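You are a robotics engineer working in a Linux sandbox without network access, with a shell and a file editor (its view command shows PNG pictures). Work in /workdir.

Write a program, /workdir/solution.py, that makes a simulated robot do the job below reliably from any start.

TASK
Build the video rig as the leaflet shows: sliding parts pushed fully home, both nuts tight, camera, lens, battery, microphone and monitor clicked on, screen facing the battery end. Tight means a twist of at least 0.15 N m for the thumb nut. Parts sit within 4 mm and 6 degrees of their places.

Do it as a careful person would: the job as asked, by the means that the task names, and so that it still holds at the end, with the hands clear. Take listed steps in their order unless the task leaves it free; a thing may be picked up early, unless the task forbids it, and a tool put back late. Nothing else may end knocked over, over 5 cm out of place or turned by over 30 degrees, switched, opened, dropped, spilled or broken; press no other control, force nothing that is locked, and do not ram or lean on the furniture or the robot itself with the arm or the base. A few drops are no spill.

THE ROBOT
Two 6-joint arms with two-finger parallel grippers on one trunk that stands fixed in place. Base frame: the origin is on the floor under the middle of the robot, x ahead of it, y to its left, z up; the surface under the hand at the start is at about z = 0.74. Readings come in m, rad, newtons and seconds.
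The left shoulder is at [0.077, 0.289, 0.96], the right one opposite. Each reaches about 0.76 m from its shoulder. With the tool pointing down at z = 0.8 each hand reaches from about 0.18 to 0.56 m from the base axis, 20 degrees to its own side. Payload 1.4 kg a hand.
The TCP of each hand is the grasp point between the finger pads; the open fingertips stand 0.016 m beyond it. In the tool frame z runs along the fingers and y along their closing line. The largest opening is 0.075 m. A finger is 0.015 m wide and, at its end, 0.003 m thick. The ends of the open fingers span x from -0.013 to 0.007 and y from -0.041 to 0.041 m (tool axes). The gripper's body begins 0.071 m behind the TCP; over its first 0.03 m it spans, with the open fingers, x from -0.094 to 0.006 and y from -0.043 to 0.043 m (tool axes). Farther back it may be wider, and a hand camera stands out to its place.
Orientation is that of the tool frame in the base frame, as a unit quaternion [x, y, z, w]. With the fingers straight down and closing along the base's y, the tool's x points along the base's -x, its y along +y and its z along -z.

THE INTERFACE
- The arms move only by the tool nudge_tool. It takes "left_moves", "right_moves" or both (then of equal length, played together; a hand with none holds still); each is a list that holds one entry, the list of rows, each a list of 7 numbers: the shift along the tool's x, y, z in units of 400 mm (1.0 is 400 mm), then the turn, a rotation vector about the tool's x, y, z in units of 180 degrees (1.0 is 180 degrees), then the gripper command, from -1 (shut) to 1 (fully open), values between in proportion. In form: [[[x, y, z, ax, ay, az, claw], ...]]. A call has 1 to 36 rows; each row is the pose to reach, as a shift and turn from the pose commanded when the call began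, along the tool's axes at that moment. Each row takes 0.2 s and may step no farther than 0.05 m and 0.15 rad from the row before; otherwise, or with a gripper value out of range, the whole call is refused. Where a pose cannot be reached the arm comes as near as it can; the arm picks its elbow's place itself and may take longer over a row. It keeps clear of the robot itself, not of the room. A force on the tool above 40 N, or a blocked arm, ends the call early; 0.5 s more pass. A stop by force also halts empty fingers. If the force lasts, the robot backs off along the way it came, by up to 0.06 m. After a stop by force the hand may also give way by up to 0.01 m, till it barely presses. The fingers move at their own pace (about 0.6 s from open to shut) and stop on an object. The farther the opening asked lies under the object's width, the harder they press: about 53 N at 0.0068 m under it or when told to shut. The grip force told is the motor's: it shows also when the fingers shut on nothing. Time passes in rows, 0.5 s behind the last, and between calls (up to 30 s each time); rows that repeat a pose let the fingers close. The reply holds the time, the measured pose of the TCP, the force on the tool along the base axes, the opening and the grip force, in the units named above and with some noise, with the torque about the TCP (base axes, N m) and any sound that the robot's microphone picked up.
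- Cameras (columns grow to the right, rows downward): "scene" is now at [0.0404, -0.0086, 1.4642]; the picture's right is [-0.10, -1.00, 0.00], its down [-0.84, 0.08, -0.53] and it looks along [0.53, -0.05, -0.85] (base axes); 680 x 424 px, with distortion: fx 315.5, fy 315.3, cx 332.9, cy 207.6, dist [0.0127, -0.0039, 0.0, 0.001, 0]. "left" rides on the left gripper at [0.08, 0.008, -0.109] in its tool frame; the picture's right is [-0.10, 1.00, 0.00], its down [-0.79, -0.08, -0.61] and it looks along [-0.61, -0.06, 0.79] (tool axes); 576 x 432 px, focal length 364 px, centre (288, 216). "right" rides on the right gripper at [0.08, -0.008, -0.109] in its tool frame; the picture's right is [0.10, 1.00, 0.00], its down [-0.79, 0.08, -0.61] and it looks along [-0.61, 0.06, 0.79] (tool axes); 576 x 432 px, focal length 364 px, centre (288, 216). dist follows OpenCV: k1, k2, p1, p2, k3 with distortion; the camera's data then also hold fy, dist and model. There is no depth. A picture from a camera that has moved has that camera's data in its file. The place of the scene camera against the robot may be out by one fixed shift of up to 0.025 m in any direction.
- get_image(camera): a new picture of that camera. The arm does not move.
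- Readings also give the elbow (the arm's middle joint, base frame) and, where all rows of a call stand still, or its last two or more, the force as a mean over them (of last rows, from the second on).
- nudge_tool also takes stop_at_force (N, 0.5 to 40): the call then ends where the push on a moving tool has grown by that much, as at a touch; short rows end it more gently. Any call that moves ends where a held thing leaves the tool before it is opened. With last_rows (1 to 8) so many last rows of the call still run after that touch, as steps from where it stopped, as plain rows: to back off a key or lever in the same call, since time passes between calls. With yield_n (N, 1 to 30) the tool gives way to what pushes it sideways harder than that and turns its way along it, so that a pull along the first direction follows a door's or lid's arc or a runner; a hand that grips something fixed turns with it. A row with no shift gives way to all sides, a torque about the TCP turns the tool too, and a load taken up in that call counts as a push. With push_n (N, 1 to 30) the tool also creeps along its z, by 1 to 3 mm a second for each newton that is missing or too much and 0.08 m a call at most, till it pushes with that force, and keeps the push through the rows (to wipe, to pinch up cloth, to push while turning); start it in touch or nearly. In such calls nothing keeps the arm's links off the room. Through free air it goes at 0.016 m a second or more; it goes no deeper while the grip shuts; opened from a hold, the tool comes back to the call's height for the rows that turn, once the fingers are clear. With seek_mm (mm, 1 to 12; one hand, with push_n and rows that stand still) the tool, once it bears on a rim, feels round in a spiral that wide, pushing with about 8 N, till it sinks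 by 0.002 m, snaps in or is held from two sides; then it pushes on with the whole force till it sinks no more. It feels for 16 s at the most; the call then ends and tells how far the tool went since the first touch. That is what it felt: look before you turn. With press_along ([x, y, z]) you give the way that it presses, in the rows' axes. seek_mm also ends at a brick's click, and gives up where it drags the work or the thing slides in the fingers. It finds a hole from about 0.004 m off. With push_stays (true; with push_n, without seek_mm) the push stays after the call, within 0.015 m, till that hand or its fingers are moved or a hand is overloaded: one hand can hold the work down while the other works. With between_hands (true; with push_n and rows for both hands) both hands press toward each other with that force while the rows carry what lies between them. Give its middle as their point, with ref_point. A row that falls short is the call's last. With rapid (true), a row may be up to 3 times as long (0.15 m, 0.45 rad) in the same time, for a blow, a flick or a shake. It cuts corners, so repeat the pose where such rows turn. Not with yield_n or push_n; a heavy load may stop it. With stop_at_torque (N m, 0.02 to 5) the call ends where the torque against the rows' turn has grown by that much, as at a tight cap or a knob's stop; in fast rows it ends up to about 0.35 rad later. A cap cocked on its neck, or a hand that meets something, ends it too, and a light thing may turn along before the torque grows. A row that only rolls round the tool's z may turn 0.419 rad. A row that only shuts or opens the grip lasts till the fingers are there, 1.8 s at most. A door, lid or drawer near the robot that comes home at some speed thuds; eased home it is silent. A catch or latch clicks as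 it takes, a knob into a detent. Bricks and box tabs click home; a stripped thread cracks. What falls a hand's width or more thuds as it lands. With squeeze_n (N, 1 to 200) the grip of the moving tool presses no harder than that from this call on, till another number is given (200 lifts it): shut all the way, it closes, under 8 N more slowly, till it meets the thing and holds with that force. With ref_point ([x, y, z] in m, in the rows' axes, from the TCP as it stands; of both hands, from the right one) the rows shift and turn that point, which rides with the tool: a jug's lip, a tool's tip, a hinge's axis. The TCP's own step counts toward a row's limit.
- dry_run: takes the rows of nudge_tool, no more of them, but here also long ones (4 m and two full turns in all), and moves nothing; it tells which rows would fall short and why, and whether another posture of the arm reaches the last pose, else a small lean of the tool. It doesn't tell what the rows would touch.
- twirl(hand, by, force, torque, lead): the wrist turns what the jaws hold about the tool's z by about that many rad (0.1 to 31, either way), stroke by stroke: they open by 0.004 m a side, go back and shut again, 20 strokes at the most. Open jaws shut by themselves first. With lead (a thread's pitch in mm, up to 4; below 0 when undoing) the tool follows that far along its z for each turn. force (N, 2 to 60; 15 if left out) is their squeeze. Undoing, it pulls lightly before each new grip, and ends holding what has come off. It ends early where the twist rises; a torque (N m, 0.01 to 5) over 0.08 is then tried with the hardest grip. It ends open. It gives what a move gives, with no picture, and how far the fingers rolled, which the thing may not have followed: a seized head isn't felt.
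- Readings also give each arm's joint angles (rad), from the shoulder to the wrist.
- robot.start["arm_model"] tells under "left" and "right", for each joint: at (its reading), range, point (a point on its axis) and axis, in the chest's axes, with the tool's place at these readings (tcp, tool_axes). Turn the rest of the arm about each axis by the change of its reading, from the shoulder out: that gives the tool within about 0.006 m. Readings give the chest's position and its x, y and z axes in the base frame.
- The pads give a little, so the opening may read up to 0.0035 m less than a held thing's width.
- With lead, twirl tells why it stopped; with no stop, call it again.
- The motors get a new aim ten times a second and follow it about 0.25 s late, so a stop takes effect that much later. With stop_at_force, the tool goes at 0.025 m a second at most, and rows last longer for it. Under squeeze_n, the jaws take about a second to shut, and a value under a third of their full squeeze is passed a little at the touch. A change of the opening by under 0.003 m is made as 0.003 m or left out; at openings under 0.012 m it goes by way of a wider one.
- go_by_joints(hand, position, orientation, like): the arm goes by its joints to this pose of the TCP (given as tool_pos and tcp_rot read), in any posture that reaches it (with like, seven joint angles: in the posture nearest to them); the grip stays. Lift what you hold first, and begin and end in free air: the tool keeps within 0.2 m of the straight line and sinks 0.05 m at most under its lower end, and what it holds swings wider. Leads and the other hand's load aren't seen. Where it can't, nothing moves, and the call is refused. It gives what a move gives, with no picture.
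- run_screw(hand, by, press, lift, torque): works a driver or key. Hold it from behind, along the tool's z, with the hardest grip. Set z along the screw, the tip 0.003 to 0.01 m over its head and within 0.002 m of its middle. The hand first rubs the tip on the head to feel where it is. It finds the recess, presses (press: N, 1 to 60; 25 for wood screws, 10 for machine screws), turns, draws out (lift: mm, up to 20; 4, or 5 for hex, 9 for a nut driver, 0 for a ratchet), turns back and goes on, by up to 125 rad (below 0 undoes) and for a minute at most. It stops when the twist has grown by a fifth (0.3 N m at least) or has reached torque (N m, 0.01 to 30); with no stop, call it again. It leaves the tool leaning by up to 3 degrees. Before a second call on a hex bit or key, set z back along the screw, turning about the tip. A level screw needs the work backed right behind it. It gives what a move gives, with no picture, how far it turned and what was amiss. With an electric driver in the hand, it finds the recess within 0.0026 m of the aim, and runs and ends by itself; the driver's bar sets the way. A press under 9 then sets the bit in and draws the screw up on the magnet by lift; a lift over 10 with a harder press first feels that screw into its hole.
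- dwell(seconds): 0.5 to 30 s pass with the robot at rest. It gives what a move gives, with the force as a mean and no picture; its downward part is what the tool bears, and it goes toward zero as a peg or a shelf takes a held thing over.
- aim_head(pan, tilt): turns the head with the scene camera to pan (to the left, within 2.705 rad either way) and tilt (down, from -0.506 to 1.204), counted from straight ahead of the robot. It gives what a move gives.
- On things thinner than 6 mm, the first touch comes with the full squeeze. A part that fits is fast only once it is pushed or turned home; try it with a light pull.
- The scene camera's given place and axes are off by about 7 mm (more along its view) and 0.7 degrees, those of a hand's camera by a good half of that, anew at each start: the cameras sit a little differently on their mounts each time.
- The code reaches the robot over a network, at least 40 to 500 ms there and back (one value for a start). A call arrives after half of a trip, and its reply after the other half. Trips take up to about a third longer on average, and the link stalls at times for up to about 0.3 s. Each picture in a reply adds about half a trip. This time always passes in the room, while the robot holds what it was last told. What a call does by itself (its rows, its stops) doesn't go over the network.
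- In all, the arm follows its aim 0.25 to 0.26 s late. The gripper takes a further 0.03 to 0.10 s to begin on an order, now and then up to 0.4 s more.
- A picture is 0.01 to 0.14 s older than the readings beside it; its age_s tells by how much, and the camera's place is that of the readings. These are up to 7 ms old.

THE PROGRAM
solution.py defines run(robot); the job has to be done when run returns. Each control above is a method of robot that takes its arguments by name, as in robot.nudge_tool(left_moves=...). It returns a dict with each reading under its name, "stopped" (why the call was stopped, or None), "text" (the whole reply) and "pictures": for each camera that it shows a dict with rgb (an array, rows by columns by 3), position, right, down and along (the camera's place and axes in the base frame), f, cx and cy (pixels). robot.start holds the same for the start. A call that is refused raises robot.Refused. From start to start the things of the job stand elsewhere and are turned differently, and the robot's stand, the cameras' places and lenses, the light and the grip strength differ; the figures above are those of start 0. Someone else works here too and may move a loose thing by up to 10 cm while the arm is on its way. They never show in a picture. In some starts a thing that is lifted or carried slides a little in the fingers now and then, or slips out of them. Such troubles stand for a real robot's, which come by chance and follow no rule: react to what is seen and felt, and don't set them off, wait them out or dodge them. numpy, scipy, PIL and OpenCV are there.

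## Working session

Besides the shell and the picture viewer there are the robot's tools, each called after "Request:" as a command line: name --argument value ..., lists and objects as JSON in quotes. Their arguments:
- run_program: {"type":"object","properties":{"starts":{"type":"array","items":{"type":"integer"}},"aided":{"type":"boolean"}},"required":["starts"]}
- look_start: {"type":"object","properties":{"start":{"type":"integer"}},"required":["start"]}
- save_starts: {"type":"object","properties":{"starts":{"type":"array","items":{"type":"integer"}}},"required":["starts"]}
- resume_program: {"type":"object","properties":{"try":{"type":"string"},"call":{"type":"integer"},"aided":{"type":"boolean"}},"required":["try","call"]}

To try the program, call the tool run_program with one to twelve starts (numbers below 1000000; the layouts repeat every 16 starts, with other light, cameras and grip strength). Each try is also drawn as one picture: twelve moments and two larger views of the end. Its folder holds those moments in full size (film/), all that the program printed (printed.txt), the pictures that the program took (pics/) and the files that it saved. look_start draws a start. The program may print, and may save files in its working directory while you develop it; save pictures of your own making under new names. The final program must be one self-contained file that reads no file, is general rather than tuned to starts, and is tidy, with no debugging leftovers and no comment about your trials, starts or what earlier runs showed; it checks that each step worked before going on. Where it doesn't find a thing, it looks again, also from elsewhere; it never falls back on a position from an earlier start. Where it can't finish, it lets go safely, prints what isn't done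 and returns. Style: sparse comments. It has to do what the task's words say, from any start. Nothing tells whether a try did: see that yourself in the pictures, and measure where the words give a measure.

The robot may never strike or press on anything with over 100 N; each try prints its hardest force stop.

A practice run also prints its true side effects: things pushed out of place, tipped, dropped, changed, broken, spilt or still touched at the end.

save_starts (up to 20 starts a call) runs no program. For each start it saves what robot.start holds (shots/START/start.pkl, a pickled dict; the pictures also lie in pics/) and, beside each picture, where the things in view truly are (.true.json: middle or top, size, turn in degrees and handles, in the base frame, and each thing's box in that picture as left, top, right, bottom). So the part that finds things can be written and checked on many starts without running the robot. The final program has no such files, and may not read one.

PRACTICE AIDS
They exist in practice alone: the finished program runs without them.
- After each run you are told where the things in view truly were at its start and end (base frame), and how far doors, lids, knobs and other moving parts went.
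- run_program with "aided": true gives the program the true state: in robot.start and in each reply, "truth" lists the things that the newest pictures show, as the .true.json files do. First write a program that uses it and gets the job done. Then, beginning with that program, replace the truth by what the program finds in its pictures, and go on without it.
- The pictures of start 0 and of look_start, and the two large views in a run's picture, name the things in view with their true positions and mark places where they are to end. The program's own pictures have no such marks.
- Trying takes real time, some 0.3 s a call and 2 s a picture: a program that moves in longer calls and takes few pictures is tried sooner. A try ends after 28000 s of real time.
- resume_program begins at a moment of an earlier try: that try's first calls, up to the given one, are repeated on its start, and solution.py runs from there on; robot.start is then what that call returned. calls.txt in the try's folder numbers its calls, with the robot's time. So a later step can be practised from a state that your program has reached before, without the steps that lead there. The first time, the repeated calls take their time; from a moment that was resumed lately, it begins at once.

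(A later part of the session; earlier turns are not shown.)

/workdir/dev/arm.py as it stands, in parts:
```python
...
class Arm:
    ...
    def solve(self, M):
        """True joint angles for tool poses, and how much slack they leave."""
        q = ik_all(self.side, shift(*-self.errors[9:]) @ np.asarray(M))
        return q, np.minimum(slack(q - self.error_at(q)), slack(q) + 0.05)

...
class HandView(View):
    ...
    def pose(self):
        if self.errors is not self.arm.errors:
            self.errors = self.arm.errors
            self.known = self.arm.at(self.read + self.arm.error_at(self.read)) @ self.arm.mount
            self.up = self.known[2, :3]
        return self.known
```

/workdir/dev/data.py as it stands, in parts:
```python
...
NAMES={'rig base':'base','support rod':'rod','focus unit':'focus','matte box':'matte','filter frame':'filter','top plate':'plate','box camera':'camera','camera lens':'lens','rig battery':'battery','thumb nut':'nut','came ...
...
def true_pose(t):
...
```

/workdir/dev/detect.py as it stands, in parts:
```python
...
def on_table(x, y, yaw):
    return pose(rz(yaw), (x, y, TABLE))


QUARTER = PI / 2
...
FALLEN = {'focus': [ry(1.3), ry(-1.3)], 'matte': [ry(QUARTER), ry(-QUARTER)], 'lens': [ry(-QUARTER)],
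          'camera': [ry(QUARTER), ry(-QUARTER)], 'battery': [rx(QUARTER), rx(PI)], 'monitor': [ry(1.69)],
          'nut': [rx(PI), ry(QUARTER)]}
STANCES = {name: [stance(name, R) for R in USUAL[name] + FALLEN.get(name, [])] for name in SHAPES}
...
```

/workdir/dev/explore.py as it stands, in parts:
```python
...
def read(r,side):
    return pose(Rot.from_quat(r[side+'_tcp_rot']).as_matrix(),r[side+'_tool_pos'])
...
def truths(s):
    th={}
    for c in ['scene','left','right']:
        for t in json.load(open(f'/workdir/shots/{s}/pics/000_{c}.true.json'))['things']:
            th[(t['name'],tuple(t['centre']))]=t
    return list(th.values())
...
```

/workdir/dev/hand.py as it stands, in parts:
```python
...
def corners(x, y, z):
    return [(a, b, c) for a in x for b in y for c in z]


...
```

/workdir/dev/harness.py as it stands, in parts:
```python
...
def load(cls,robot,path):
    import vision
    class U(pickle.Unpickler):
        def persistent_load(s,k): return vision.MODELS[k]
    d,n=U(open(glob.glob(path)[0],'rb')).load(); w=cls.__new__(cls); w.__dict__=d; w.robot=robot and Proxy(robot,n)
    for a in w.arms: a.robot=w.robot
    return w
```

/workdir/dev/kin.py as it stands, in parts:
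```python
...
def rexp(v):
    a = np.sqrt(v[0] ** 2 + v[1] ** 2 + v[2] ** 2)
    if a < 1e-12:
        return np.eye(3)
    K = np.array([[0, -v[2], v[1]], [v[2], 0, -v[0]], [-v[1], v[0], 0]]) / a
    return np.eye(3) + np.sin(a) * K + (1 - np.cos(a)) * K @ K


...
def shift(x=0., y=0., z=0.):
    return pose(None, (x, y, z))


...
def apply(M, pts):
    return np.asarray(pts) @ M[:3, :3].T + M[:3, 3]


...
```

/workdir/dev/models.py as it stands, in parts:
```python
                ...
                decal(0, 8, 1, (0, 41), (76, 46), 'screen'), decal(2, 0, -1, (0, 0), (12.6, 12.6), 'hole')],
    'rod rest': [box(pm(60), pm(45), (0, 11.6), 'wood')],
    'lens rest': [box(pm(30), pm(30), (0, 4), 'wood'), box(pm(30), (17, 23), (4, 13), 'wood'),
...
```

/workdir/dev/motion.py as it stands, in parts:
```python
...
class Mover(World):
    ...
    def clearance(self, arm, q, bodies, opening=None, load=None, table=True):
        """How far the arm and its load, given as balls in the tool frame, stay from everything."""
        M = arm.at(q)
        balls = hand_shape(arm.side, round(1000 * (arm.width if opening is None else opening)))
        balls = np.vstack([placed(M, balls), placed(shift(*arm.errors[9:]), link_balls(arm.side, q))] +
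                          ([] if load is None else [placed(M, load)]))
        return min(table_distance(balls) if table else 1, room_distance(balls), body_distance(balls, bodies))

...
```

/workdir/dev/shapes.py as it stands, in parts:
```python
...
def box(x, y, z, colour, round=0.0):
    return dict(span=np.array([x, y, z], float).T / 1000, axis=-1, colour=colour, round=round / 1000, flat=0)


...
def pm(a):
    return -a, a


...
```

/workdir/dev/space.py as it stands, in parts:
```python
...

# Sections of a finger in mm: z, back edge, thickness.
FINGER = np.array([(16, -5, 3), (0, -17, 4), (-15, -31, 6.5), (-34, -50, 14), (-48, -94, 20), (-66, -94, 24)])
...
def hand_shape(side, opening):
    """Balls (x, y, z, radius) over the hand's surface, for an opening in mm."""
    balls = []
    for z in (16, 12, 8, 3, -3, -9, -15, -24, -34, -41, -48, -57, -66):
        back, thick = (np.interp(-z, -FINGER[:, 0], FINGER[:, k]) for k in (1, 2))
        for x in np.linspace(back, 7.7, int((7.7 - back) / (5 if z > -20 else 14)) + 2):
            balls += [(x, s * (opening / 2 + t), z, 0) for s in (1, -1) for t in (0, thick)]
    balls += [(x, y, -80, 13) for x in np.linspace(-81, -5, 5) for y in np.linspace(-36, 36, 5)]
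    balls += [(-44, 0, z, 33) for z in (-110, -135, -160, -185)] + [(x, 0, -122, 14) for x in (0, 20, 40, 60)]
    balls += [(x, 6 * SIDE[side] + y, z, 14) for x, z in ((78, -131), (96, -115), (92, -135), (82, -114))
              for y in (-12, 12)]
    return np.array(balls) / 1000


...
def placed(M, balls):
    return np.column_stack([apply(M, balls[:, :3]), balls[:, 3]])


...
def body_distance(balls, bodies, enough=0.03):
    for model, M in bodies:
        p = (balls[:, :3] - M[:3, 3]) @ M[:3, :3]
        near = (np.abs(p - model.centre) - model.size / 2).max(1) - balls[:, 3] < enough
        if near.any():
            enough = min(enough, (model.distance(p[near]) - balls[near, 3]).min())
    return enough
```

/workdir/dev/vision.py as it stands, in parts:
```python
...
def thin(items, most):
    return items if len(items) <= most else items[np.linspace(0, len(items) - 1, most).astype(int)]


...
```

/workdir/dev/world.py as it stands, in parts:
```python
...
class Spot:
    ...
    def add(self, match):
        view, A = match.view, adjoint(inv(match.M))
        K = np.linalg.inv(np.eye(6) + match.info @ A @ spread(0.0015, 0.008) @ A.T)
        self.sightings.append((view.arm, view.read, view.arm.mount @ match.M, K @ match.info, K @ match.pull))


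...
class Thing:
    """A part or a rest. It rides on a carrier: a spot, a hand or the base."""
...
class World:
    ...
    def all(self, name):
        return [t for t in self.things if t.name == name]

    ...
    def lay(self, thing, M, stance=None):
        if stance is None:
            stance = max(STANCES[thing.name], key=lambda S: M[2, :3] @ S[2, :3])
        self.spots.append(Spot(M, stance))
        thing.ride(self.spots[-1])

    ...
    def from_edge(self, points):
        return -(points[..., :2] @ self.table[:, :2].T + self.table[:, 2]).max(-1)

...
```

View /workdir/tmp/m.png

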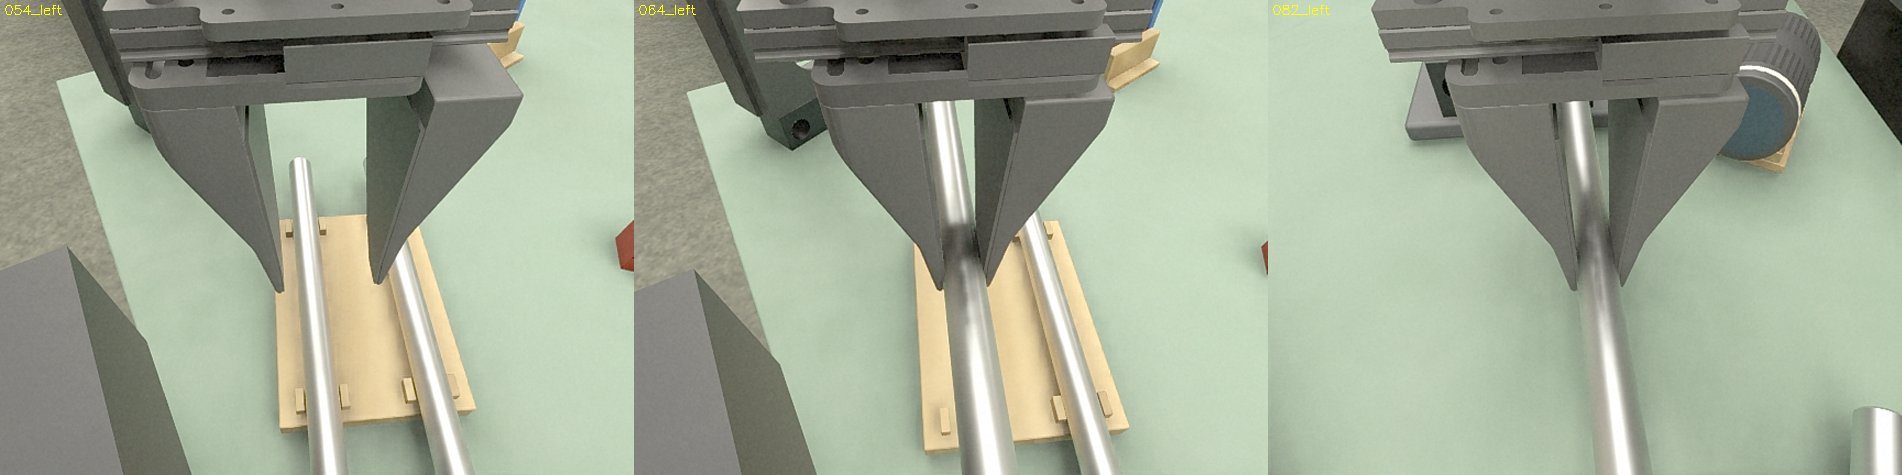

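```bash
cd /workdir && export OMP_NUM_THREADS=1 OPENBLAS_NUM_THREADS=1
python3 - <<'E'
s=open('dev/space.py').read()
a=s.index("# Sections of a finger"); b=s.index("    balls += [(x, y, -80, 13)")
s=s[:a]+'''# Sections of a finger in mm: z, back edge, front edge, thickness.
FINGER = np.array([(16, -3, 0, 3), (8, -10.5, 7.7, 3.3), (0, -18, 7.7, 4), (-15, -31, 7.7, 6.5), (-34, -50, 8, 14),
                   (-48, -94, 8, 20), (-66, -94, 8.5, 24)])


@functools.cache
def hand_shape(side, opening):
    """Balls (x, y, z, radius) over the hand's surface, for an opening in mm."""
    balls = []
    for z in (16, 12, 8, 3, -3, -9, -15, -24, -34, -41, -48, -57, -66):
        back, front, thick = (np.interp(-z, -FINGER[:, 0], FINGER[:, k]) for k in (1, 2, 3))
        for x in np.linspace(back, front, int((front - back) / (5 if z > -20 else 14)) + 2):
            balls += [(x, s * (opening / 2 + t), z, 0) for s in (1, -1) for t in (0, thick)]
'''+s[b:]
open('dev/space.py','w').write(s)
s=open('dev/models.py').read()
s=s.replace("""    'rod rest': [box(pm(60), pm(45), (0, 11.6), 'wood')],""","""    'rod rest': [box(pm(60), pm(45), (0, 11.6), 'wood'),
                 *(box((x - 6, x + 6), (y - 2, y + 2), (11.6, 16.6), 'wood') for x in pm(45) for y in pm(15) + pm(35))],""")
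open('dev/models.py','w').write(s)
s=open('dev/detect.py').read()
s=s.replace("""'monitor': [ry(1.69)],""","""'monitor': [ry(1.69), rx(QUARTER), rx(-QUARTER)],""")
s=s.replace("""          'camera': [ry(QUARTER), ry(-QUARTER)], 'battery': [rx(QUARTER), rx(PI)], 'monitor': [ry(1.69), rx(QUARTER), rx(-QUARTER)],
          'nut': [rx(PI), ry(QUARTER)]}""","""          'camera': [ry(QUARTER), ry(-QUARTER)], 'battery': [ry(-QUARTER), rx(QUARTER), rx(-QUARTER), rx(PI)],
          'monitor': [rx(QUARTER), rx(-QUARTER), ry(1.69)], 'nut': [rx(PI), ry(QUARTER)]}""")
open('dev/detect.py','w').write(s)
E
cat > dev/grasps.py <<'E'
from motion import *


class Grasp:
    """A tool pose in a part's frame. Those that put the part on the rig have its turn there."""

    def __init__(self, G, width, cost=0.0, spare=18, turn=None, skew=0.0):
        self.G, self.width, self.cost, self.turn, self.skew = G, width / 1000, cost, turn, skew
        self.opening = min((width + spare) / 1000, FULL)


def tool_at(tip, closing, approach):
    """The tool pose with the middle between its fingertips at this point, given in mm."""
    R = np.column_stack([np.cross(closing, approach), closing, approach])
    return pose(R, (np.array(tip) - R @ (-1.5, 0, 16)) / 1000)


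def fan(points, closing, width, angles, reach=0, cost=0.0, spare=18, around=None, skew=0):
    """Grasps from many sides of the closing line, with the fingertips so far past each point."""
    grasps, around = [], (-Z if abs(closing[2]) < 0.99 else -X) if around is None else around
    for point, angle, sign in itertools.product(points, np.radians(angles), (1, -1)):
        approach = rexp(closing * angle) @ around
        for lean in np.radians(np.unique(pm(skew))):
            R = rexp(np.cross(closing, approach) * lean)
            G = tool_at(point + reach * R @ approach, sign * R @ closing, R @ approach)
            grasps.append(Grasp(G, width, cost, spare, skew=lean))
    return grasps


def final(tip, closing, width, cameras, turns=(0,), cost=0.0, spare=14):
    """Upright grasps with the hand's camera on one of these sides, for each turn that leaves the part the same."""
    return [Grasp(pose(rz(-turn)) @ tool_at(tip, closing * np.sign(np.cross(closing, -Z) @ camera), -Z), width, cost,
                  spare, pose(rz(turn))) for camera in cameras for turn in turns]


ROUND, STEEP, TWELVE = np.arange(0, 360, 15), np.arange(-45, 46, 7.5), np.arange(12) * PI / 6
GRASPS = {
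    'rod': final((25, 0, -5.5), Y, 15, [-X], (0, PI)) + fan([(0, 0, -5)], Y, 15, STEEP, spare=14),
    'lens': final((-46, 0, -11), Y, 48.4, [-X]) + final((-32, 0, -11), Y, 48.4, [X], cost=0.2)
    + fan([(-35, 0, 0)], Y, 48.4, ROUND, 11),
    'focus': final((0, 0, -8), X, 24.8, [Y, -Y]) + fan([(0, -8, -8), (0, 18, -8)], X, 24.8, STEEP, cost=0.1)
    + fan([(0, 0, 3), (0, 22, 3)], X, 24.8, STEEP[::2], 3, 2.0, 24, skew=14),
    'matte': final((-4, 0, 81), X, 40, [Y, -Y]) + fan([(-4, 0, 66), (-4, -22, 72), (-4, 22, 72)], X, 40, STEEP)
    + fan([(-4, 0, 88)], X, 40, STEEP[::2], 16, 2.0, 35, skew=14)
    + fan([(-4, 0, 90)], X, 40, STEEP[::2], 16, 3.0, 35, skew=28),
    'filter': final((0, 0, 83), X, 7.2, [Y, -Y], (0, PI)) + fan([(0, 0, 83)], X, 7.2, STEEP),
    'plate': final((0, 0, 2), Y, 44, [X, -X]) + fan([(0, 0, 2.5), (-20, 0, 2.5), (20, 0, 2.5)], Y, 44, STEEP, cost=0.1)
    + fan([(68, 0, 10.5)], X, 12, STEEP, cost=1.5) + fan([(-68, 0, 10.5)], X, 20, STEEP, cost=1.5),
    'battery': final((0, 0, 30), Y, 56, [X, -X], (0, PI)) + final((0, 0, 35), X, 32, [Y, -Y], (0, PI), 0.2)
    + fan([(0, 0, 30), (0, 0, 40)], Y, 56, ROUND, 12) + fan([(0, 0, 30)], X, 32, ROUND, 8)
    + fan([(0, 0, 30)], Z, 60, ROUND, 10, 0.2),
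    'camera': final((0, 0, 35), Y, 58, [X, -X], spare=17) + fan([(0, 0, 38)], Y, 58, ROUND, 6)
    + fan([(0, 0, 35)], Z, 70, ROUND, 2, 1.0) + fan([(0, -6, 72.5), (0, 6, 72.5)], X, 55.7, STEEP * 1.5, cost=0.8),
    'mic': final((0, 0, 2), Y, 30, [X, -X]) + fan([(0, 0, 7)], X, 30, ROUND, 8, 0.2)
    + [g for a in np.radians(ROUND) for reach in (5, 9) for g in
       fan([(26, 0, 36.3)], rx(a) @ Y, 19.8, (-30, 0, 30), reach, 0.5 - reach / 30, 14, rx(a) @ -Z)],
    'monitor': final((0, 0, 42), X, 16, [Y, -Y]) + fan([(0, 0, 41)], X, 16, ROUND, 2)
    + fan([(-6, 0, 5), (8, 0, 2)], Y, 30, ROUND, cost=0.3)
    + fan([(-3, -16, 41), (-3, 16, 41), (-3, -25, 41), (-3, 25, 41)], Z, 54, STEEP * 1.5, cost=0.3, spare=16),
    'nut': [g for a in TWELVE for g in final((0, 0, 5), rz(a) @ Y, 22, [rz(a) @ X], TWELVE)]
    + [g for a in TWELVE[:6] for g in fan([(0, 0, 10)], rz(a) @ Y, 22, STEEP[::2], 6)],
}


@functools.cache
def usable(name, side):
    """The grasps in which the hand can come in and shut without touching the part elsewhere."""
    own = [(MODELS[name], np.eye(4))]

    def fits(g):
        shut, wide = (hand_shape(side, round(1000 * w)) for w in (g.width + 0.003, g.opening))
        poses = [(g.G @ shift(z=-back), wide) for back in (0, 0.012, 0.03)] + [(g.G, shut)] * (g.skew == 0)
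        return all(body_distance(placed(M, balls), own) > 0.0004 for M, balls in poses)

    return [g for g in GRASPS[name] if fits(g)]


class Step:
    """A part's place on the rig in mm, the way it goes there, how far, and the point that leads."""

    def __init__(self, name, place, way, depth, lead, hosts, force):
        self.name, self.place, self.way, self.depth = name, shift(*np.array(place) / 1000), way, depth / 1000
        self.lead, self.hosts, self.force = np.array(lead) / 1000, hosts, force

    def at(self, depth):
        return shift(*self.way * (depth - self.depth)) @ self.place


STEPS = [Step('rod', (-112.5, 30, 31.1), X, 65, (100, 0, 0), ['base'], 10),
         Step('rod', (-112.5, -30, 31.1), X, 65, (100, 0, 0), ['base'], 10),
         Step('focus', (-89.9, 0, 31.1), X, 135, (12.4, 0, 0), ['base', 'rod'], 12),
         Step('camera', (-32.5, 0, 46), -Z, 7.5, (0, 0, 0), ['base'], 32),
         Step('lens', (-77.5, 0, 86), X, 10, (10, 0, 0), ['base', 'camera'], 32),
         Step('matte', (-166.5, 0, 31.1), X, 62, (16, 0, 0), ['base', 'rod'], 12),
         Step('battery', (43, 0, 46), -Z, 12, (0, 0, 0), ['base'], 32),
         Step('filter', (-157.9, 0, 47.6), -Z, 79.5, (0, 0, 0), ['matte'], 8),
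         Step('plate', (-32.5, 0, 116), -Z, 17.5, (0, 0, 0), ['base', 'camera'], 10),
         Step('nut', (-57.5, 0, 124.7), -Z, 8.8, (0, 0, 0), ['camera', 'plate'], 4),
         Step('nut', (-7.5, 0, 124.7), -Z, 8.8, (0, 0, 0), ['camera', 'plate'], 4),
         Step('mic', (-100.5, 0, 124.7), -Z, 8.8, (0, 0, 0), ['camera', 'plate'], 32),
         Step('monitor', (35.5, 0, 124.7), -Z, 8.8, (0, 0, 0), ['camera', 'plate'], 32)]
E
cat > dev/plan.py <<'E'
from scipy.spatial import cKDTree
from grasps import *

# Besides as they lie, parts are put down only in these ways.
STEADY = {'camera': [0, 3, 4], 'monitor': [0, 2, 3], 'battery': [0, 1, 3, 4], 'filter': [], 'rod': []}
LIFT = 0.035


def outline(bodies):
    """Points that cover the bodies as seen from above."""
    points = np.vstack([apply(M, model.skin)[:, :2] for model, M in bodies] + [np.full((1, 2), 9)])
    return np.unique(np.round(points / 0.006), axis=0) * 0.006


def built(B, steps=STEPS):
    return [(MODELS['base'], B)] + [(MODELS[s.name], B @ s.place) for s in steps]


def lanes(B, steps=STEPS):
    """The rig with the room that its sliding parts need."""
    return built(B) + [(MODELS[s.name], B @ s.at(depth)) for s in steps if s.way is X
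                       for depth in np.arange(-0.015, s.depth, 0.02)]


def strain(arm, poses):
    """A cost for tool poses that grows toward the end of the arm's reach."""
    room = arm.solve(poses)[1]
    return np.where(room > 0.03, 6 * np.maximum(0.15 - room, 0), np.inf)


def fitting_cost(arm, B, step, grasps):
    """What it costs to put the part on with each grasp, for one or many poses of the base."""
    cost = np.full(B.shape[:-2] + (len(grasps),), np.inf)
    for k, g in enumerate(grasps):
        if g.turn is not None:
            poses = [shift(z=0.03) @ step.at(-0.015), step.at(-0.015), step.place]
            cost[..., k] = strain(arm, B[..., None, :, :] @ (np.array(poses) @ g.turn @ g.G)).max(-1)
    return cost


class Planner(Mover):
    """Chooses grasps, and places where a part is put down to be gripped anew."""

    def placements(self, thing, keep_out):
        taken = cKDTree(np.vstack([outline(self.bodies(thing)), keep_out]))
        grid = np.stack(np.meshgrid(np.arange(0.22, 0.56, 0.015), np.arange(-0.56, 0.6, 0.015)), -1).reshape(-1, 2)
        free = np.minimum(taken.query(grid)[0], self.from_edge(grid) - 0.01)
        reach = np.hypot(grid[:, 0] - 0.06, np.abs(grid[:, 1]) - 0.3)
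        shared = np.hypot(grid[:, 0] - 0.06, np.abs(grid[:, 1]) + 0.3) < 0.48
        worth = np.minimum(free - thing.model.radius, 0.05) - 0.5 * np.maximum(np.abs(reach - 0.34) - 0.09, 0)
        worth, spots = np.where(free > 0.035, worth + 0.02 * shared, -1), []
        while len(spots) < 14 and worth.max() > -0.1:
            spots.append(grid[worth.argmax()])
            worth[np.linalg.norm(grid - spots[-1], axis=1) < 0.06] = -1
        stances = [STANCES[thing.name][k] for k in STEADY.get(thing.name, [0])]
        if thing.lying and thing.name not in ('filter', 'lens', 'rod'):
            stances += [thing.carrier.stance] * all(S is not thing.carrier.stance for S in stances)
        found = []
        for S, yaw in itertools.product(stances, np.arange(16) * PI / 8):
            shape = thin(outline([(thing.model, pose(rz(yaw)) @ S)])[:-1], 60)
            points = np.reshape(spots, (-1, 1, 2)) + shape
            room = np.minimum(taken.query(points)[0], self.from_edge(points)).min(1, initial=1)
            found += [(on_table(*p, yaw) @ S, 8 * max(0.05 - r, 0)) for p, r in zip(spots, room) if r > 0.018]
        return found

    def can_grip(self, arm, thing, M, grasp, bodies):
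        T = M @ grasp.G
        for P in (T, T @ shift(z=-0.02), T @ shift(z=-0.045), shift(z=LIFT) @ T):
            q, room = arm.solve(P)
            if room < 0 or self.clearance(arm, q, bodies, grasp.opening, table=False) < 0.004:
                return False
        return True

    def plan(self, thing, step, B, keep_out, clear=False, shunned=()):
        """The next pick on the cheapest way onto a rig at B: arm, grasp, and where to put the part down, if at all."""
        options = [(arm, g) for arm in self.arms for g in usable(thing.name, arm.side)]
        places, putting = (np.array(a) for a in zip((thing.M, np.inf), *self.placements(thing, keep_out)))
        gripping, fitting = [], []
        for arm in self.arms:
            grasps = usable(thing.name, arm.side)
            T, cost = places[:, None] @ np.array([g.G for g in grasps]), np.array([g.cost for g in grasps])
            hands = [hand_shape(arm.side, round(1000 * g.opening)) for g in grasps]
            rows, index = np.unique(places[:, 2].round(5), axis=0, return_inverse=True)
            low = np.array([((rows @ g.G)[:, :3] @ b[:, :3].T - b[:, 3] * 1.4).min(1) + (rows @ g.G)[:, 3]
                            for g, b in zip(grasps, hands)]).T[index]
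            ok = (low > TABLE + 0.0012) & (T[..., 2, 2] < -0.2)
            c = np.full(ok.shape, np.inf)
            c[ok] = np.maximum(strain(arm, T[ok]), strain(arm, shift(z=LIFT) @ T[ok])) + 0.8 * (1 + T[ok][:, 2, 2])
            gripping.append(c + cost / 2)
            fitting.append(fitting_cost(arm, B, step, grasps) + cost / 2)
        gripping, fitting = np.hstack(gripping), np.hstack(fitting)
        skewed = np.array([g.skew != 0 for _, g in options])
        gripping[1:, skewed] = np.inf
        gripping[0] += [2.0 * sum(o == s for s in shunned) for o in options]
        others = [t for t in self.things if t is not thing and t.carrier and not (
            t.name == thing.name + ' rest' or thing.name == t.name == 'rod' and t.lying)]
        bodies, rig, checked = [(t.model, t.M) for t in others], built(B, STEPS[:STEPS.index(step)]), set()
        while True:
            to_go, routes = [fitting], []
            for _ in range(4):
                pick = (gripping + to_go[-1]).argmin(1)
                value = 1 + putting + (gripping + to_go[-1]).min(1)
                place = (gripping + value[:, None]).argmin(0)
                via = (gripping + value[:, None]).min(0)
                routes.append((pick, place, via))
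                to_go.append(np.minimum(fitting, via))
            total = gripping[0] + (routes[-1][2] if clear else to_go[-1])
            k = total.argmin()
            if not np.isfinite(total[k]):
                return None
            path = [(0, k)]
            for pick, place, via in routes[::-1]:
                if via[k] < fitting[k] or clear and len(path) == 1:
                    path += [(place[k], k), (place[k], pick[place[k]])]
                    k = path[-1][1]
            for p, k in path + [(-1, k)]:
                arm, g = options[k]
                if (p, k) not in checked:
                    checked.add((p, k))
                    if p < 0:
                        q = arm.solve(B @ step.at(step.depth - 0.015 * (step.name == 'focus')) @ g.turn @ g.G)[0]
                        if step.name != 'rod' and self.clearance(arm, q, rig, g.width + 0.006) < 0.0005:
                            fitting[k] = np.inf
                            break
                    elif not self.can_grip(arm, thing, places[p], g, bodies):
                        gripping[p, k] = np.inf
                        break
            else:
                self.path = [(p, *options[k], places[p]) for p, k in path], total.min(), len(checked)
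                return *options[path[0][1]], places[path[1][0]] if len(path) > 1 else None
E
cat > dev/plantest.py <<'E'
import sys; sys.path.insert(0,'/workdir/dev')
from plan import *
from data import NAMES,true_pose,truths
import pickle,time
class Fake:
    def __init__(s,start): s.start=start
def truth_world(s,cls=Planner):
    w=cls(Fake(pickle.load(open(f'/workdir/shots/{s}/start.pkl','rb'))))
    for t in truths(s):
        if t['name'] in NAMES:
            n,M=true_pose(t); th=Thing(n); w.things.append(th)
            w.lay(th,M,shift(z={'rod':0.0191,'lens':0.03,'filter':0.0044}[n]) if n in('rod','lens','filter') else None)
    w.table=ConvexHull(np.array(corners((0.2,0.72),(-0.47,0.68),(0,)))[:,:2]).equations
    return w
if __name__=='__main__':
  print({n:len(usable(n,'left')) for n in GRASPS})
  for s in map(int,sys.argv[1:]):
    w=truth_world(s); B=on_table(0.36,-0.03,-PI/2); out=[]; t0=time.time()
    w.things=[t for t in w.things if t.name!='base']; keep=outline(lanes(B))
    for step in STEPS:
        c=w.all(step.name)
        if not c: continue
        r=w.plan(c[0],step,B,keep)
        out.append(step.name[:3]+':'+('FAIL' if r is None else ''.join(a.side[0] for p,a,g,M in w.path[0][::2])+('*' if r[1].skew else '')+f'/{w.path[1]:.1f}'))
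        w.things.remove(c[0])
    print(s,round(time.time()-t0),' '.join(out),flush=True)
E
(timeout 550 python3 dev/plantest.py 0 1 2 3 4 5 6 7 > tmp/o1 2>&1 &  timeout 550 python3 dev/plantest.py 8 9 10 11 12 13 14 15 > tmp/o2 2>&1; wait); cat tmp/o1 tmp/o2
```

```text
Traceback (most recent call last):
  File "/workdir/dev/plantest.py", line 16, in <module>
    print({n:len(usable(n,'left')) for n in GRASPS})
                 ~~~~~~^^^^^^^^^^
  File "/workdir/dev/grasps.py", line 75, in usable
    return [g for g in GRASPS[name] if fits(g)]
                                       ~~~~^^^
  File "/workdir/dev/grasps.py", line 72, in fits
    poses = [(g.G @ shift(z=-back), wide) for back in (0, 0.012, 0.03)] + [(g.G, shut)] * (g.skew == 0)
                                                                          ~~~~~~~~~~~~~~^~~~~~~~~~~~~~~
TypeError: can't multiply sequence by non-int of type 'numpy.bool'
Traceback (most recent call last):
  File "/workdir/dev/plantest.py", line 16, in <module>
    print({n:len(usable(n,'left')) for n in GRASPS})
                 ~~~~~~^^^^^^^^^^
  File "/workdir/dev/grasps.py", line 75, in usable
    return [g for g in GRASPS[name] if fits(g)]
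                                       ~~~~^^^
  File "/workdir/dev/grasps.py", line 72, in fits
    poses = [(g.G @ shift(z=-back), wide) for back in (0, 0.012, 0.03)] + [(g.G, shut)] * (g.skew == 0)
                                                                          ~~~~~~~~~~~~~~^~~~~~~~~~~~~~~
TypeError: can't multiply sequence by non-int of type 'numpy.bool'
```

```bash
cd /workdir; wc -l dev/*.py
```

```text
   187 dev/arm.py
    27 dev/colstat.py
    27 dev/crops.py
    49 dev/data.py
   139 dev/detect.py
    24 dev/dettest.py
    69 dev/explore.py
    57 dev/geom.py
   101 dev/grasps.py
    79 dev/hand.py
    16 dev/handview.py
    29 dev/harness.py
   145 dev/kin.py
    37 dev/kinfit.py
    12 dev/kinfit0.py
    48 dev/models.py
    16 dev/mont.py
   115 dev/motion.py
    30 dev/pickviews.py
   130 dev/plan.py
    26 dev/plantest.py
    35 dev/sdata.py
    49 dev/shapes.py
    89 dev/skills.py
    57 dev/space.py
    21 dev/topview.py
   372 dev/vision.py
   226 dev/world.py
  2212 total
```

```bash
cd /workdir/dev; cat kin.py shapes.py models.py
```

```text
import numpy as np
from scipy.spatial.transform import Rotation as Rot

PI = np.pi
X, Y, Z = np.eye(3)


def rx(a):
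    c, s = np.cos(a), np.sin(a)
    return np.array([[1, 0, 0], [0, c, -s], [0, s, c]])


def ry(a):
    c, s = np.cos(a), np.sin(a)
    return np.array([[c, 0, s], [0, 1, 0], [-s, 0, c]])


def rz(a):
    c, s = np.cos(a), np.sin(a)
    return np.array([[c, -s, 0], [s, c, 0], [0, 0, 1]])


def rexp(v):
    a = np.sqrt(v[0] ** 2 + v[1] ** 2 + v[2] ** 2)
    if a < 1e-12:
        return np.eye(3)
    K = np.array([[0, -v[2], v[1]], [v[2], 0, -v[0]], [-v[1], v[0], 0]]) / a
    return np.eye(3) + np.sin(a) * K + (1 - np.cos(a)) * K @ K


def rlog(R):
    v = np.array([R[2, 1] - R[1, 2], R[0, 2] - R[2, 0], R[1, 0] - R[0, 1]]) / 2
    s, c = np.linalg.norm(v), (np.trace(R) - 1) / 2
    if c < -0.9:
        return Rot.from_matrix(R).as_rotvec()
    return v if s < 1e-9 else v / s * np.arctan2(s, c)


def pose(R=None, p=None):
    M = np.eye(4)
    if R is not None:
        M[:3, :3] = R
    if p is not None:
        M[:3, 3] = p
    return M


def shift(x=0., y=0., z=0.):
    return pose(None, (x, y, z))


def inv(M):
    return pose(M[:3, :3].T, -M[:3, :3].T @ M[:3, 3])


def apply(M, pts):
    return np.asarray(pts) @ M[:3, :3].T + M[:3, 3]


def unit(v):
    v = np.asarray(v, float)
    return v / np.linalg.norm(v)


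def wrap(a):
    return (a + PI) % (2 * PI) - PI


DOWN = np.diag([-1., 1, -1])
SIDE = {'left': 1, 'right': -1}
UPPER, FORE, FORE_BEND, WRIST = 0.264, 0.25224, 0.24017, 0.0741
HAND = np.array([0.044, 0, 0.1662])
Q_MIN = np.array([-2.58, -1.535, 0.035, -1.535, 0.035, -2.059])
Q_MAX = np.array([3.01, 2.059, 3.054, 1.535, 3.106, 2.059])


def root(side):
    return np.array([0.06, 0.3 * SIDE[side], 0.96])


def chain(side, q):
    s = SIDE[side]
    R1 = rz(-s * q[0])
    p2 = root(side) + 0.02 * R1[:, 0]
    p3 = p2 + R1 @ ry(q[1])[:, 2] * UPPER
    p4 = p3 + R1 @ ry(q[1] + q[2] - FORE_BEND)[:, 2] * FORE
    R4 = R1 @ ry(q[1] + q[2] + q[3])
    p5 = p4 + R4[:, 2] * WRIST
    R6 = R4 @ rx(-s * (q[4] - PI / 2)) @ rz(-s * q[5])
    points = np.array([root(side), p2, p3, p4, p5, p5])
    axes = np.array([-s * Z, R1[:, 1], R1[:, 1], R1[:, 1], -s * R4[:, 0], -s * R6[:, 2]])
    return pose(R6, p5 + R6 @ HAND), points, axes


def fk(side, q):
    return chain(side, q)[0]


def jacobian(side, q, point=None):
    M, points, axes = chain(side, q)
    return np.hstack([np.cross(axes, (M[:3, 3] if point is None else point) - points), axes]).T


def ik_all(side, M):
    """Joint angles for a stack of tool poses; NaN where the wrist is out of reach."""
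    s, R = SIDE[side], M[..., :3, :3]
    w = M[..., :3, 3] - R @ HAND - root(side)
    az = np.arctan2(w[..., 1], w[..., 0])
    c, n = np.cos(az)[..., None], np.sin(az)[..., None]
    out, across, up = c * R[..., 0, :] + n * R[..., 1, :], c * R[..., 1, :] - n * R[..., 0, :], R[..., 2, :]
    pitch = np.arctan2(out[..., 2], up[..., 2]) % (2 * PI)
    first = np.cos(pitch)[..., None] * out - np.sin(pitch)[..., None] * up
    yaw, roll = -np.arcsin(np.clip(across[..., 2], -1, 1)), np.arctan2(-first[..., 1], first[..., 0])
    r = np.hypot(w[..., 0], w[..., 1]) - 0.02 - WRIST * np.sin(pitch)
    h = w[..., 2] - WRIST * np.cos(pitch)
    c = (r * r + h * h - UPPER ** 2 - FORE ** 2) / (2 * UPPER * FORE)
    bend = np.arccos(np.where(np.abs(c) < 1, c, np.nan))
    q2 = np.arctan2(r, h) - np.arctan2(FORE * np.sin(bend), UPPER + FORE * c)
    q3 = bend + FORE_BEND
    return np.stack([-s * az, q2, q3, wrap(pitch - q2 - q3), PI / 2 - s * yaw, -s * roll], -1)


def slack(q):
    """How far the joints are from their limits and the elbow from being straight."""
    room = np.minimum(np.minimum(q - Q_MIN, Q_MAX - q).min(-1), (q[..., 2] - FORE_BEND - 0.2) / 2)
    return np.nan_to_num(room, nan=-1.0)


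def ik(side, M, margin=0.0):
    q = ik_all(side, M)
    return q if slack(q) > margin else None


def between(A, B, t):
    return pose(A[:3, :3] @ rexp(t * rlog(A[:3, :3].T @ B[:3, :3])), A[:3, 3] + t * (B[:3, 3] - A[:3, 3]))


def gap(A, B):
    return np.linalg.norm(A[:3, 3] - B[:3, 3]), np.linalg.norm(rlog(A[:3, :3].T @ B[:3, :3]))


def line(A, B, step=0.01, turn=0.06):
    d, a = gap(A, B)
    n = int(max(d / step, a / turn)) + 1
    return [between(A, B, (i + 1) / n) for i in range(n)]
import numpy as np
from kin import *

CLASSES = ('table', 'dark', 'light', 'red', 'orange', 'yellow', 'wood', 'blue', 'screen', 'other', 'unseen')
# Each paint's colour when lit from above, and the classes that its pixels may fall in.
COLOURS = {
    'table': ((150, 185, 150), 'table'), 'black': ((66, 68, 66), 'dark'), 'dark': ((95, 98, 95), 'dark'),
    'grey': ((115, 118, 115), 'dark'), 'hole': ((25, 27, 25), 'dark'), 'glass': ((55, 80, 80), 'dark'),
    'steel': ((170, 178, 172), 'dark light'), 'white': ((245, 250, 246), 'light'),
    'brass': ((215, 195, 75), 'yellow wood orange'), 'yellow': ((250, 238, 78), 'yellow'),
    'red': ((225, 68, 50), 'red'), 'dark red': ((100, 20, 14), 'red orange dark'),
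    'orange': ((255, 162, 88), 'orange'), 'blue': ((85, 135, 205), 'blue'), 'wood': ((212, 188, 128), 'wood'),
    'screen': ((145, 192, 215), 'screen light'), 'tint': ((80, 95, 75), 'dark wood other'),
    'open': ((200, 240, 200), ' '.join(CLASSES))}
PAINT = list(COLOURS)
RGB = np.array([COLOURS[c][0] for c in PAINT], float)
AGREES = np.array([[k in COLOURS[c][1].split() for k in CLASSES] for c in PAINT], np.float32)
AGREES[:, -1] = 0.6


def box(x, y, z, colour, round=0.0):
    return dict(span=np.array([x, y, z], float).T / 1000, axis=-1, colour=colour, round=round / 1000, flat=0)


def cyl(axis, along, centre, dia, colour, round=0.0):
    spans = [(c - dia / 2, c + dia / 2) for c in centre]
    spans.insert(axis, along)
    return dict(box(*spans, colour, round), axis=axis)


def decal(axis, level, facing, centre, size, colour):
    along = sorted((level, level + 0.1 * facing))
    if np.isscalar(size):
        return dict(cyl(axis, along, centre, size, colour), flat=facing * (axis + 1))
    spans = [(c - s / 2, c + s / 2) for c, s in zip(centre, size)]
    spans.insert(axis, along)
    return dict(box(*spans, colour), flat=facing * (axis + 1))


def pm(a):
    return -a, a


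def rod_holes(x, facing, z, colour='hole'):
    return [decal(0, x, facing, (y, z), 15.5, colour) for y in (-30, 30)]


def at(solids, x=0, y=0, z=0):
    return [dict(s, span=s['span'] + np.array([x, y, z]) / 1000) for s in solids]
from shapes import *

SHAPES = {
    'base': [box(pm(82.5), pm(65), (0, 13.5), 'dark', 3), box((-77.5, 63.5), pm(43), (13.5, 46), 'black'),
             cyl(2, (46, 53.5), (-57.5, 0), 5.8, 'steel', 0.8), cyl(2, (46, 53.5), (-7.5, 0), 5.8, 'steel', 0.8),
             box((37.7, 48.3), pm(14.3), (46, 58), 'brass', 1.5), *rod_holes(-77.5, -1, 31.1)],
    'rod': [cyl(0, pm(100), (0, 0), 15, 'steel', 1)],
    'focus': [box(pm(12.4), pm(43), (-13, 13.4), 'red'), box(pm(12.2), (-56.4, -43.7), (-2, 42), 'red'),
              cyl(1, (-59.6, -56.4), (0, 22.2), 46, 'white'), cyl(1, (-72, -59.6), (0, 22.2), 35, 'black', 1.5),
              cyl(0, pm(4), (-37.3, 44.3), 24.5, 'black'),
              *rod_holes(-12.4, -1, 0, 'dark red'), *rod_holes(12.4, 1, 0, 'dark red')],
    'matte': [box(pm(16), pm(43), (-13, 16.5), 'black'), box((-24, 4), pm(52), (16.5, 96), 'dark'),
              box((4, 16), pm(48), (16.5, 96), 'dark'), decal(2, 96, 1, (8.6, 0), (9, 82.5), 'hole'),
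              decal(0, 16, 1, (0, 55), 38.5, 'open'), decal(0, -24, -1, (0, 56.2), (99, 75), 'black'),
              *rod_holes(-16, -1, 0), *rod_holes(16, 1, 0)],
    'filter': [box(pm(3.5), pm(40), (0, 79), 'blue'), box(pm(3.6), pm(16), (79, 101), 'blue', 1.2),
               decal(0, 3.5, 1, (0, 39.5), (64, 62), 'tint'), decal(0, -3.5, -1, (0, 39.5), (64, 62), 'tint')],
    'plate': [box((-48, 86), pm(22), (0, 8.7), 'white'), box((-86, -48), pm(22), (0, 8.7), 'yellow'),
              box((-78, -58), pm(4.1), (8.7, 17.5), 'yellow', 1), box((62, 74), pm(6), (8.7, 17.5), 'black', 1),
              decal(2, 8.7, 1, (-25, 0), 7.3, 'hole'), decal(2, 8.7, 1, (25, 0), 7.3, 'hole')],
    'camera': [box(pm(45), pm(29), (0, 9.6), 'black'), box(pm(45), pm(29), (9.6, 70), 'grey', 3),
               cyl(2, (70, 87.5), (-25, 0), 5.7, 'steel', 0.5), cyl(2, (70, 87.5), (25, 0), 5.7, 'steel', 0.5),
               decal(0, -45, -1, (0, 40), 50, 'white'), decal(0, -45.1, -1, (0, 40), 22.5, 'grey'),
               decal(2, 0, -1, (-25, 0), 6.6, 'hole'), decal(2, 0, -1, (25, 0), 6.6, 'hole')],
    'lens': [cyl(0, (-73, -68), (0, 0), 47.5, 'black'), cyl(0, (-68, -64.5), (0, 0), 48, 'white'),
             cyl(0, (-64.5, 0), (0, 0), 48.4, 'black', 3), cyl(0, (0, 10), (0, 0), 21.5, 'steel', 1),
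             decal(0, -73, -1, (0, 0), 40, 'glass')],
    'battery': [box(pm(16), pm(28), (0, 60), 'orange', 2.5), decal(1, 28, 1, (0, 41.4), (19.5, 23.3), 'black'),
                decal(1, -28, -1, (0, 41.4), (19.5, 23.3), 'black'), decal(2, 0, -1, (0, 0), (11, 29), 'dark red')],
    'nut': [cyl(2, (5, 16), (0, 0), 22, 'red'), cyl(2, (0, 5), (0, 0), 14, 'dark red'),
            decal(2, 16, 1, (0, 0), 6.1, 'hole')],
    'mic': [box(pm(15), pm(15), (0, 14), 'dark', 1.5), box(pm(8), pm(5.5), (14, 28), 'dark'),
            cyl(0, (-3.2, 42.3), (0, 36.3), 19.8, 'steel'), cyl(0, (-60.7, -3.2), (0, 36.3), 28.8, 'yellow', 3),
            decal(2, 0, -1, (0, 0), (20.7, 8.7), 'hole')],
    'monitor': [box(pm(15), pm(15), (0, 14), 'dark', 1.5), box(pm(8), pm(42), (14, 68), 'dark', 1.5),
                decal(0, 8, 1, (0, 41), (76, 46), 'screen'), decal(2, 0, -1, (0, 0), (12.6, 12.6), 'hole')],
    'rod rest': [box(pm(60), pm(45), (0, 11.6), 'wood'),
                 *(box((x - 6, x + 6), (y - 2, y + 2), (11.6, 16.6), 'wood') for x in pm(45) for y in pm(15) + pm(35))],
    'lens rest': [box(pm(30), pm(30), (0, 4), 'wood'), box(pm(30), (17, 23), (4, 13), 'wood'),
                  box(pm(30), (-23, -17), (4, 13), 'wood')],
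    'filter rest': [box(pm(25), pm(35), (0, 4.3), 'wood'), box((4.3, 14), pm(35), (4.3, 29.7), 'wood'),
                    box((-14, -4.3), pm(35), (4.3, 29.7), 'wood')],
}
# What lies on each rest to begin with, and where on it, in mm.
CRADLED = {'rod rest': [('rod', (0, 25, 19.1)), ('rod', (0, -25, 19.1))], 'lens rest': [('lens', (35.5, 0, 30))],
           'filter rest': [('filter', (0, 0, 4.4))]}
for rest, parts in CRADLED.items():
    SHAPES['full ' + rest] = sum((at(SHAPES[name], *place) for name, place in parts), SHAPES[rest])
```

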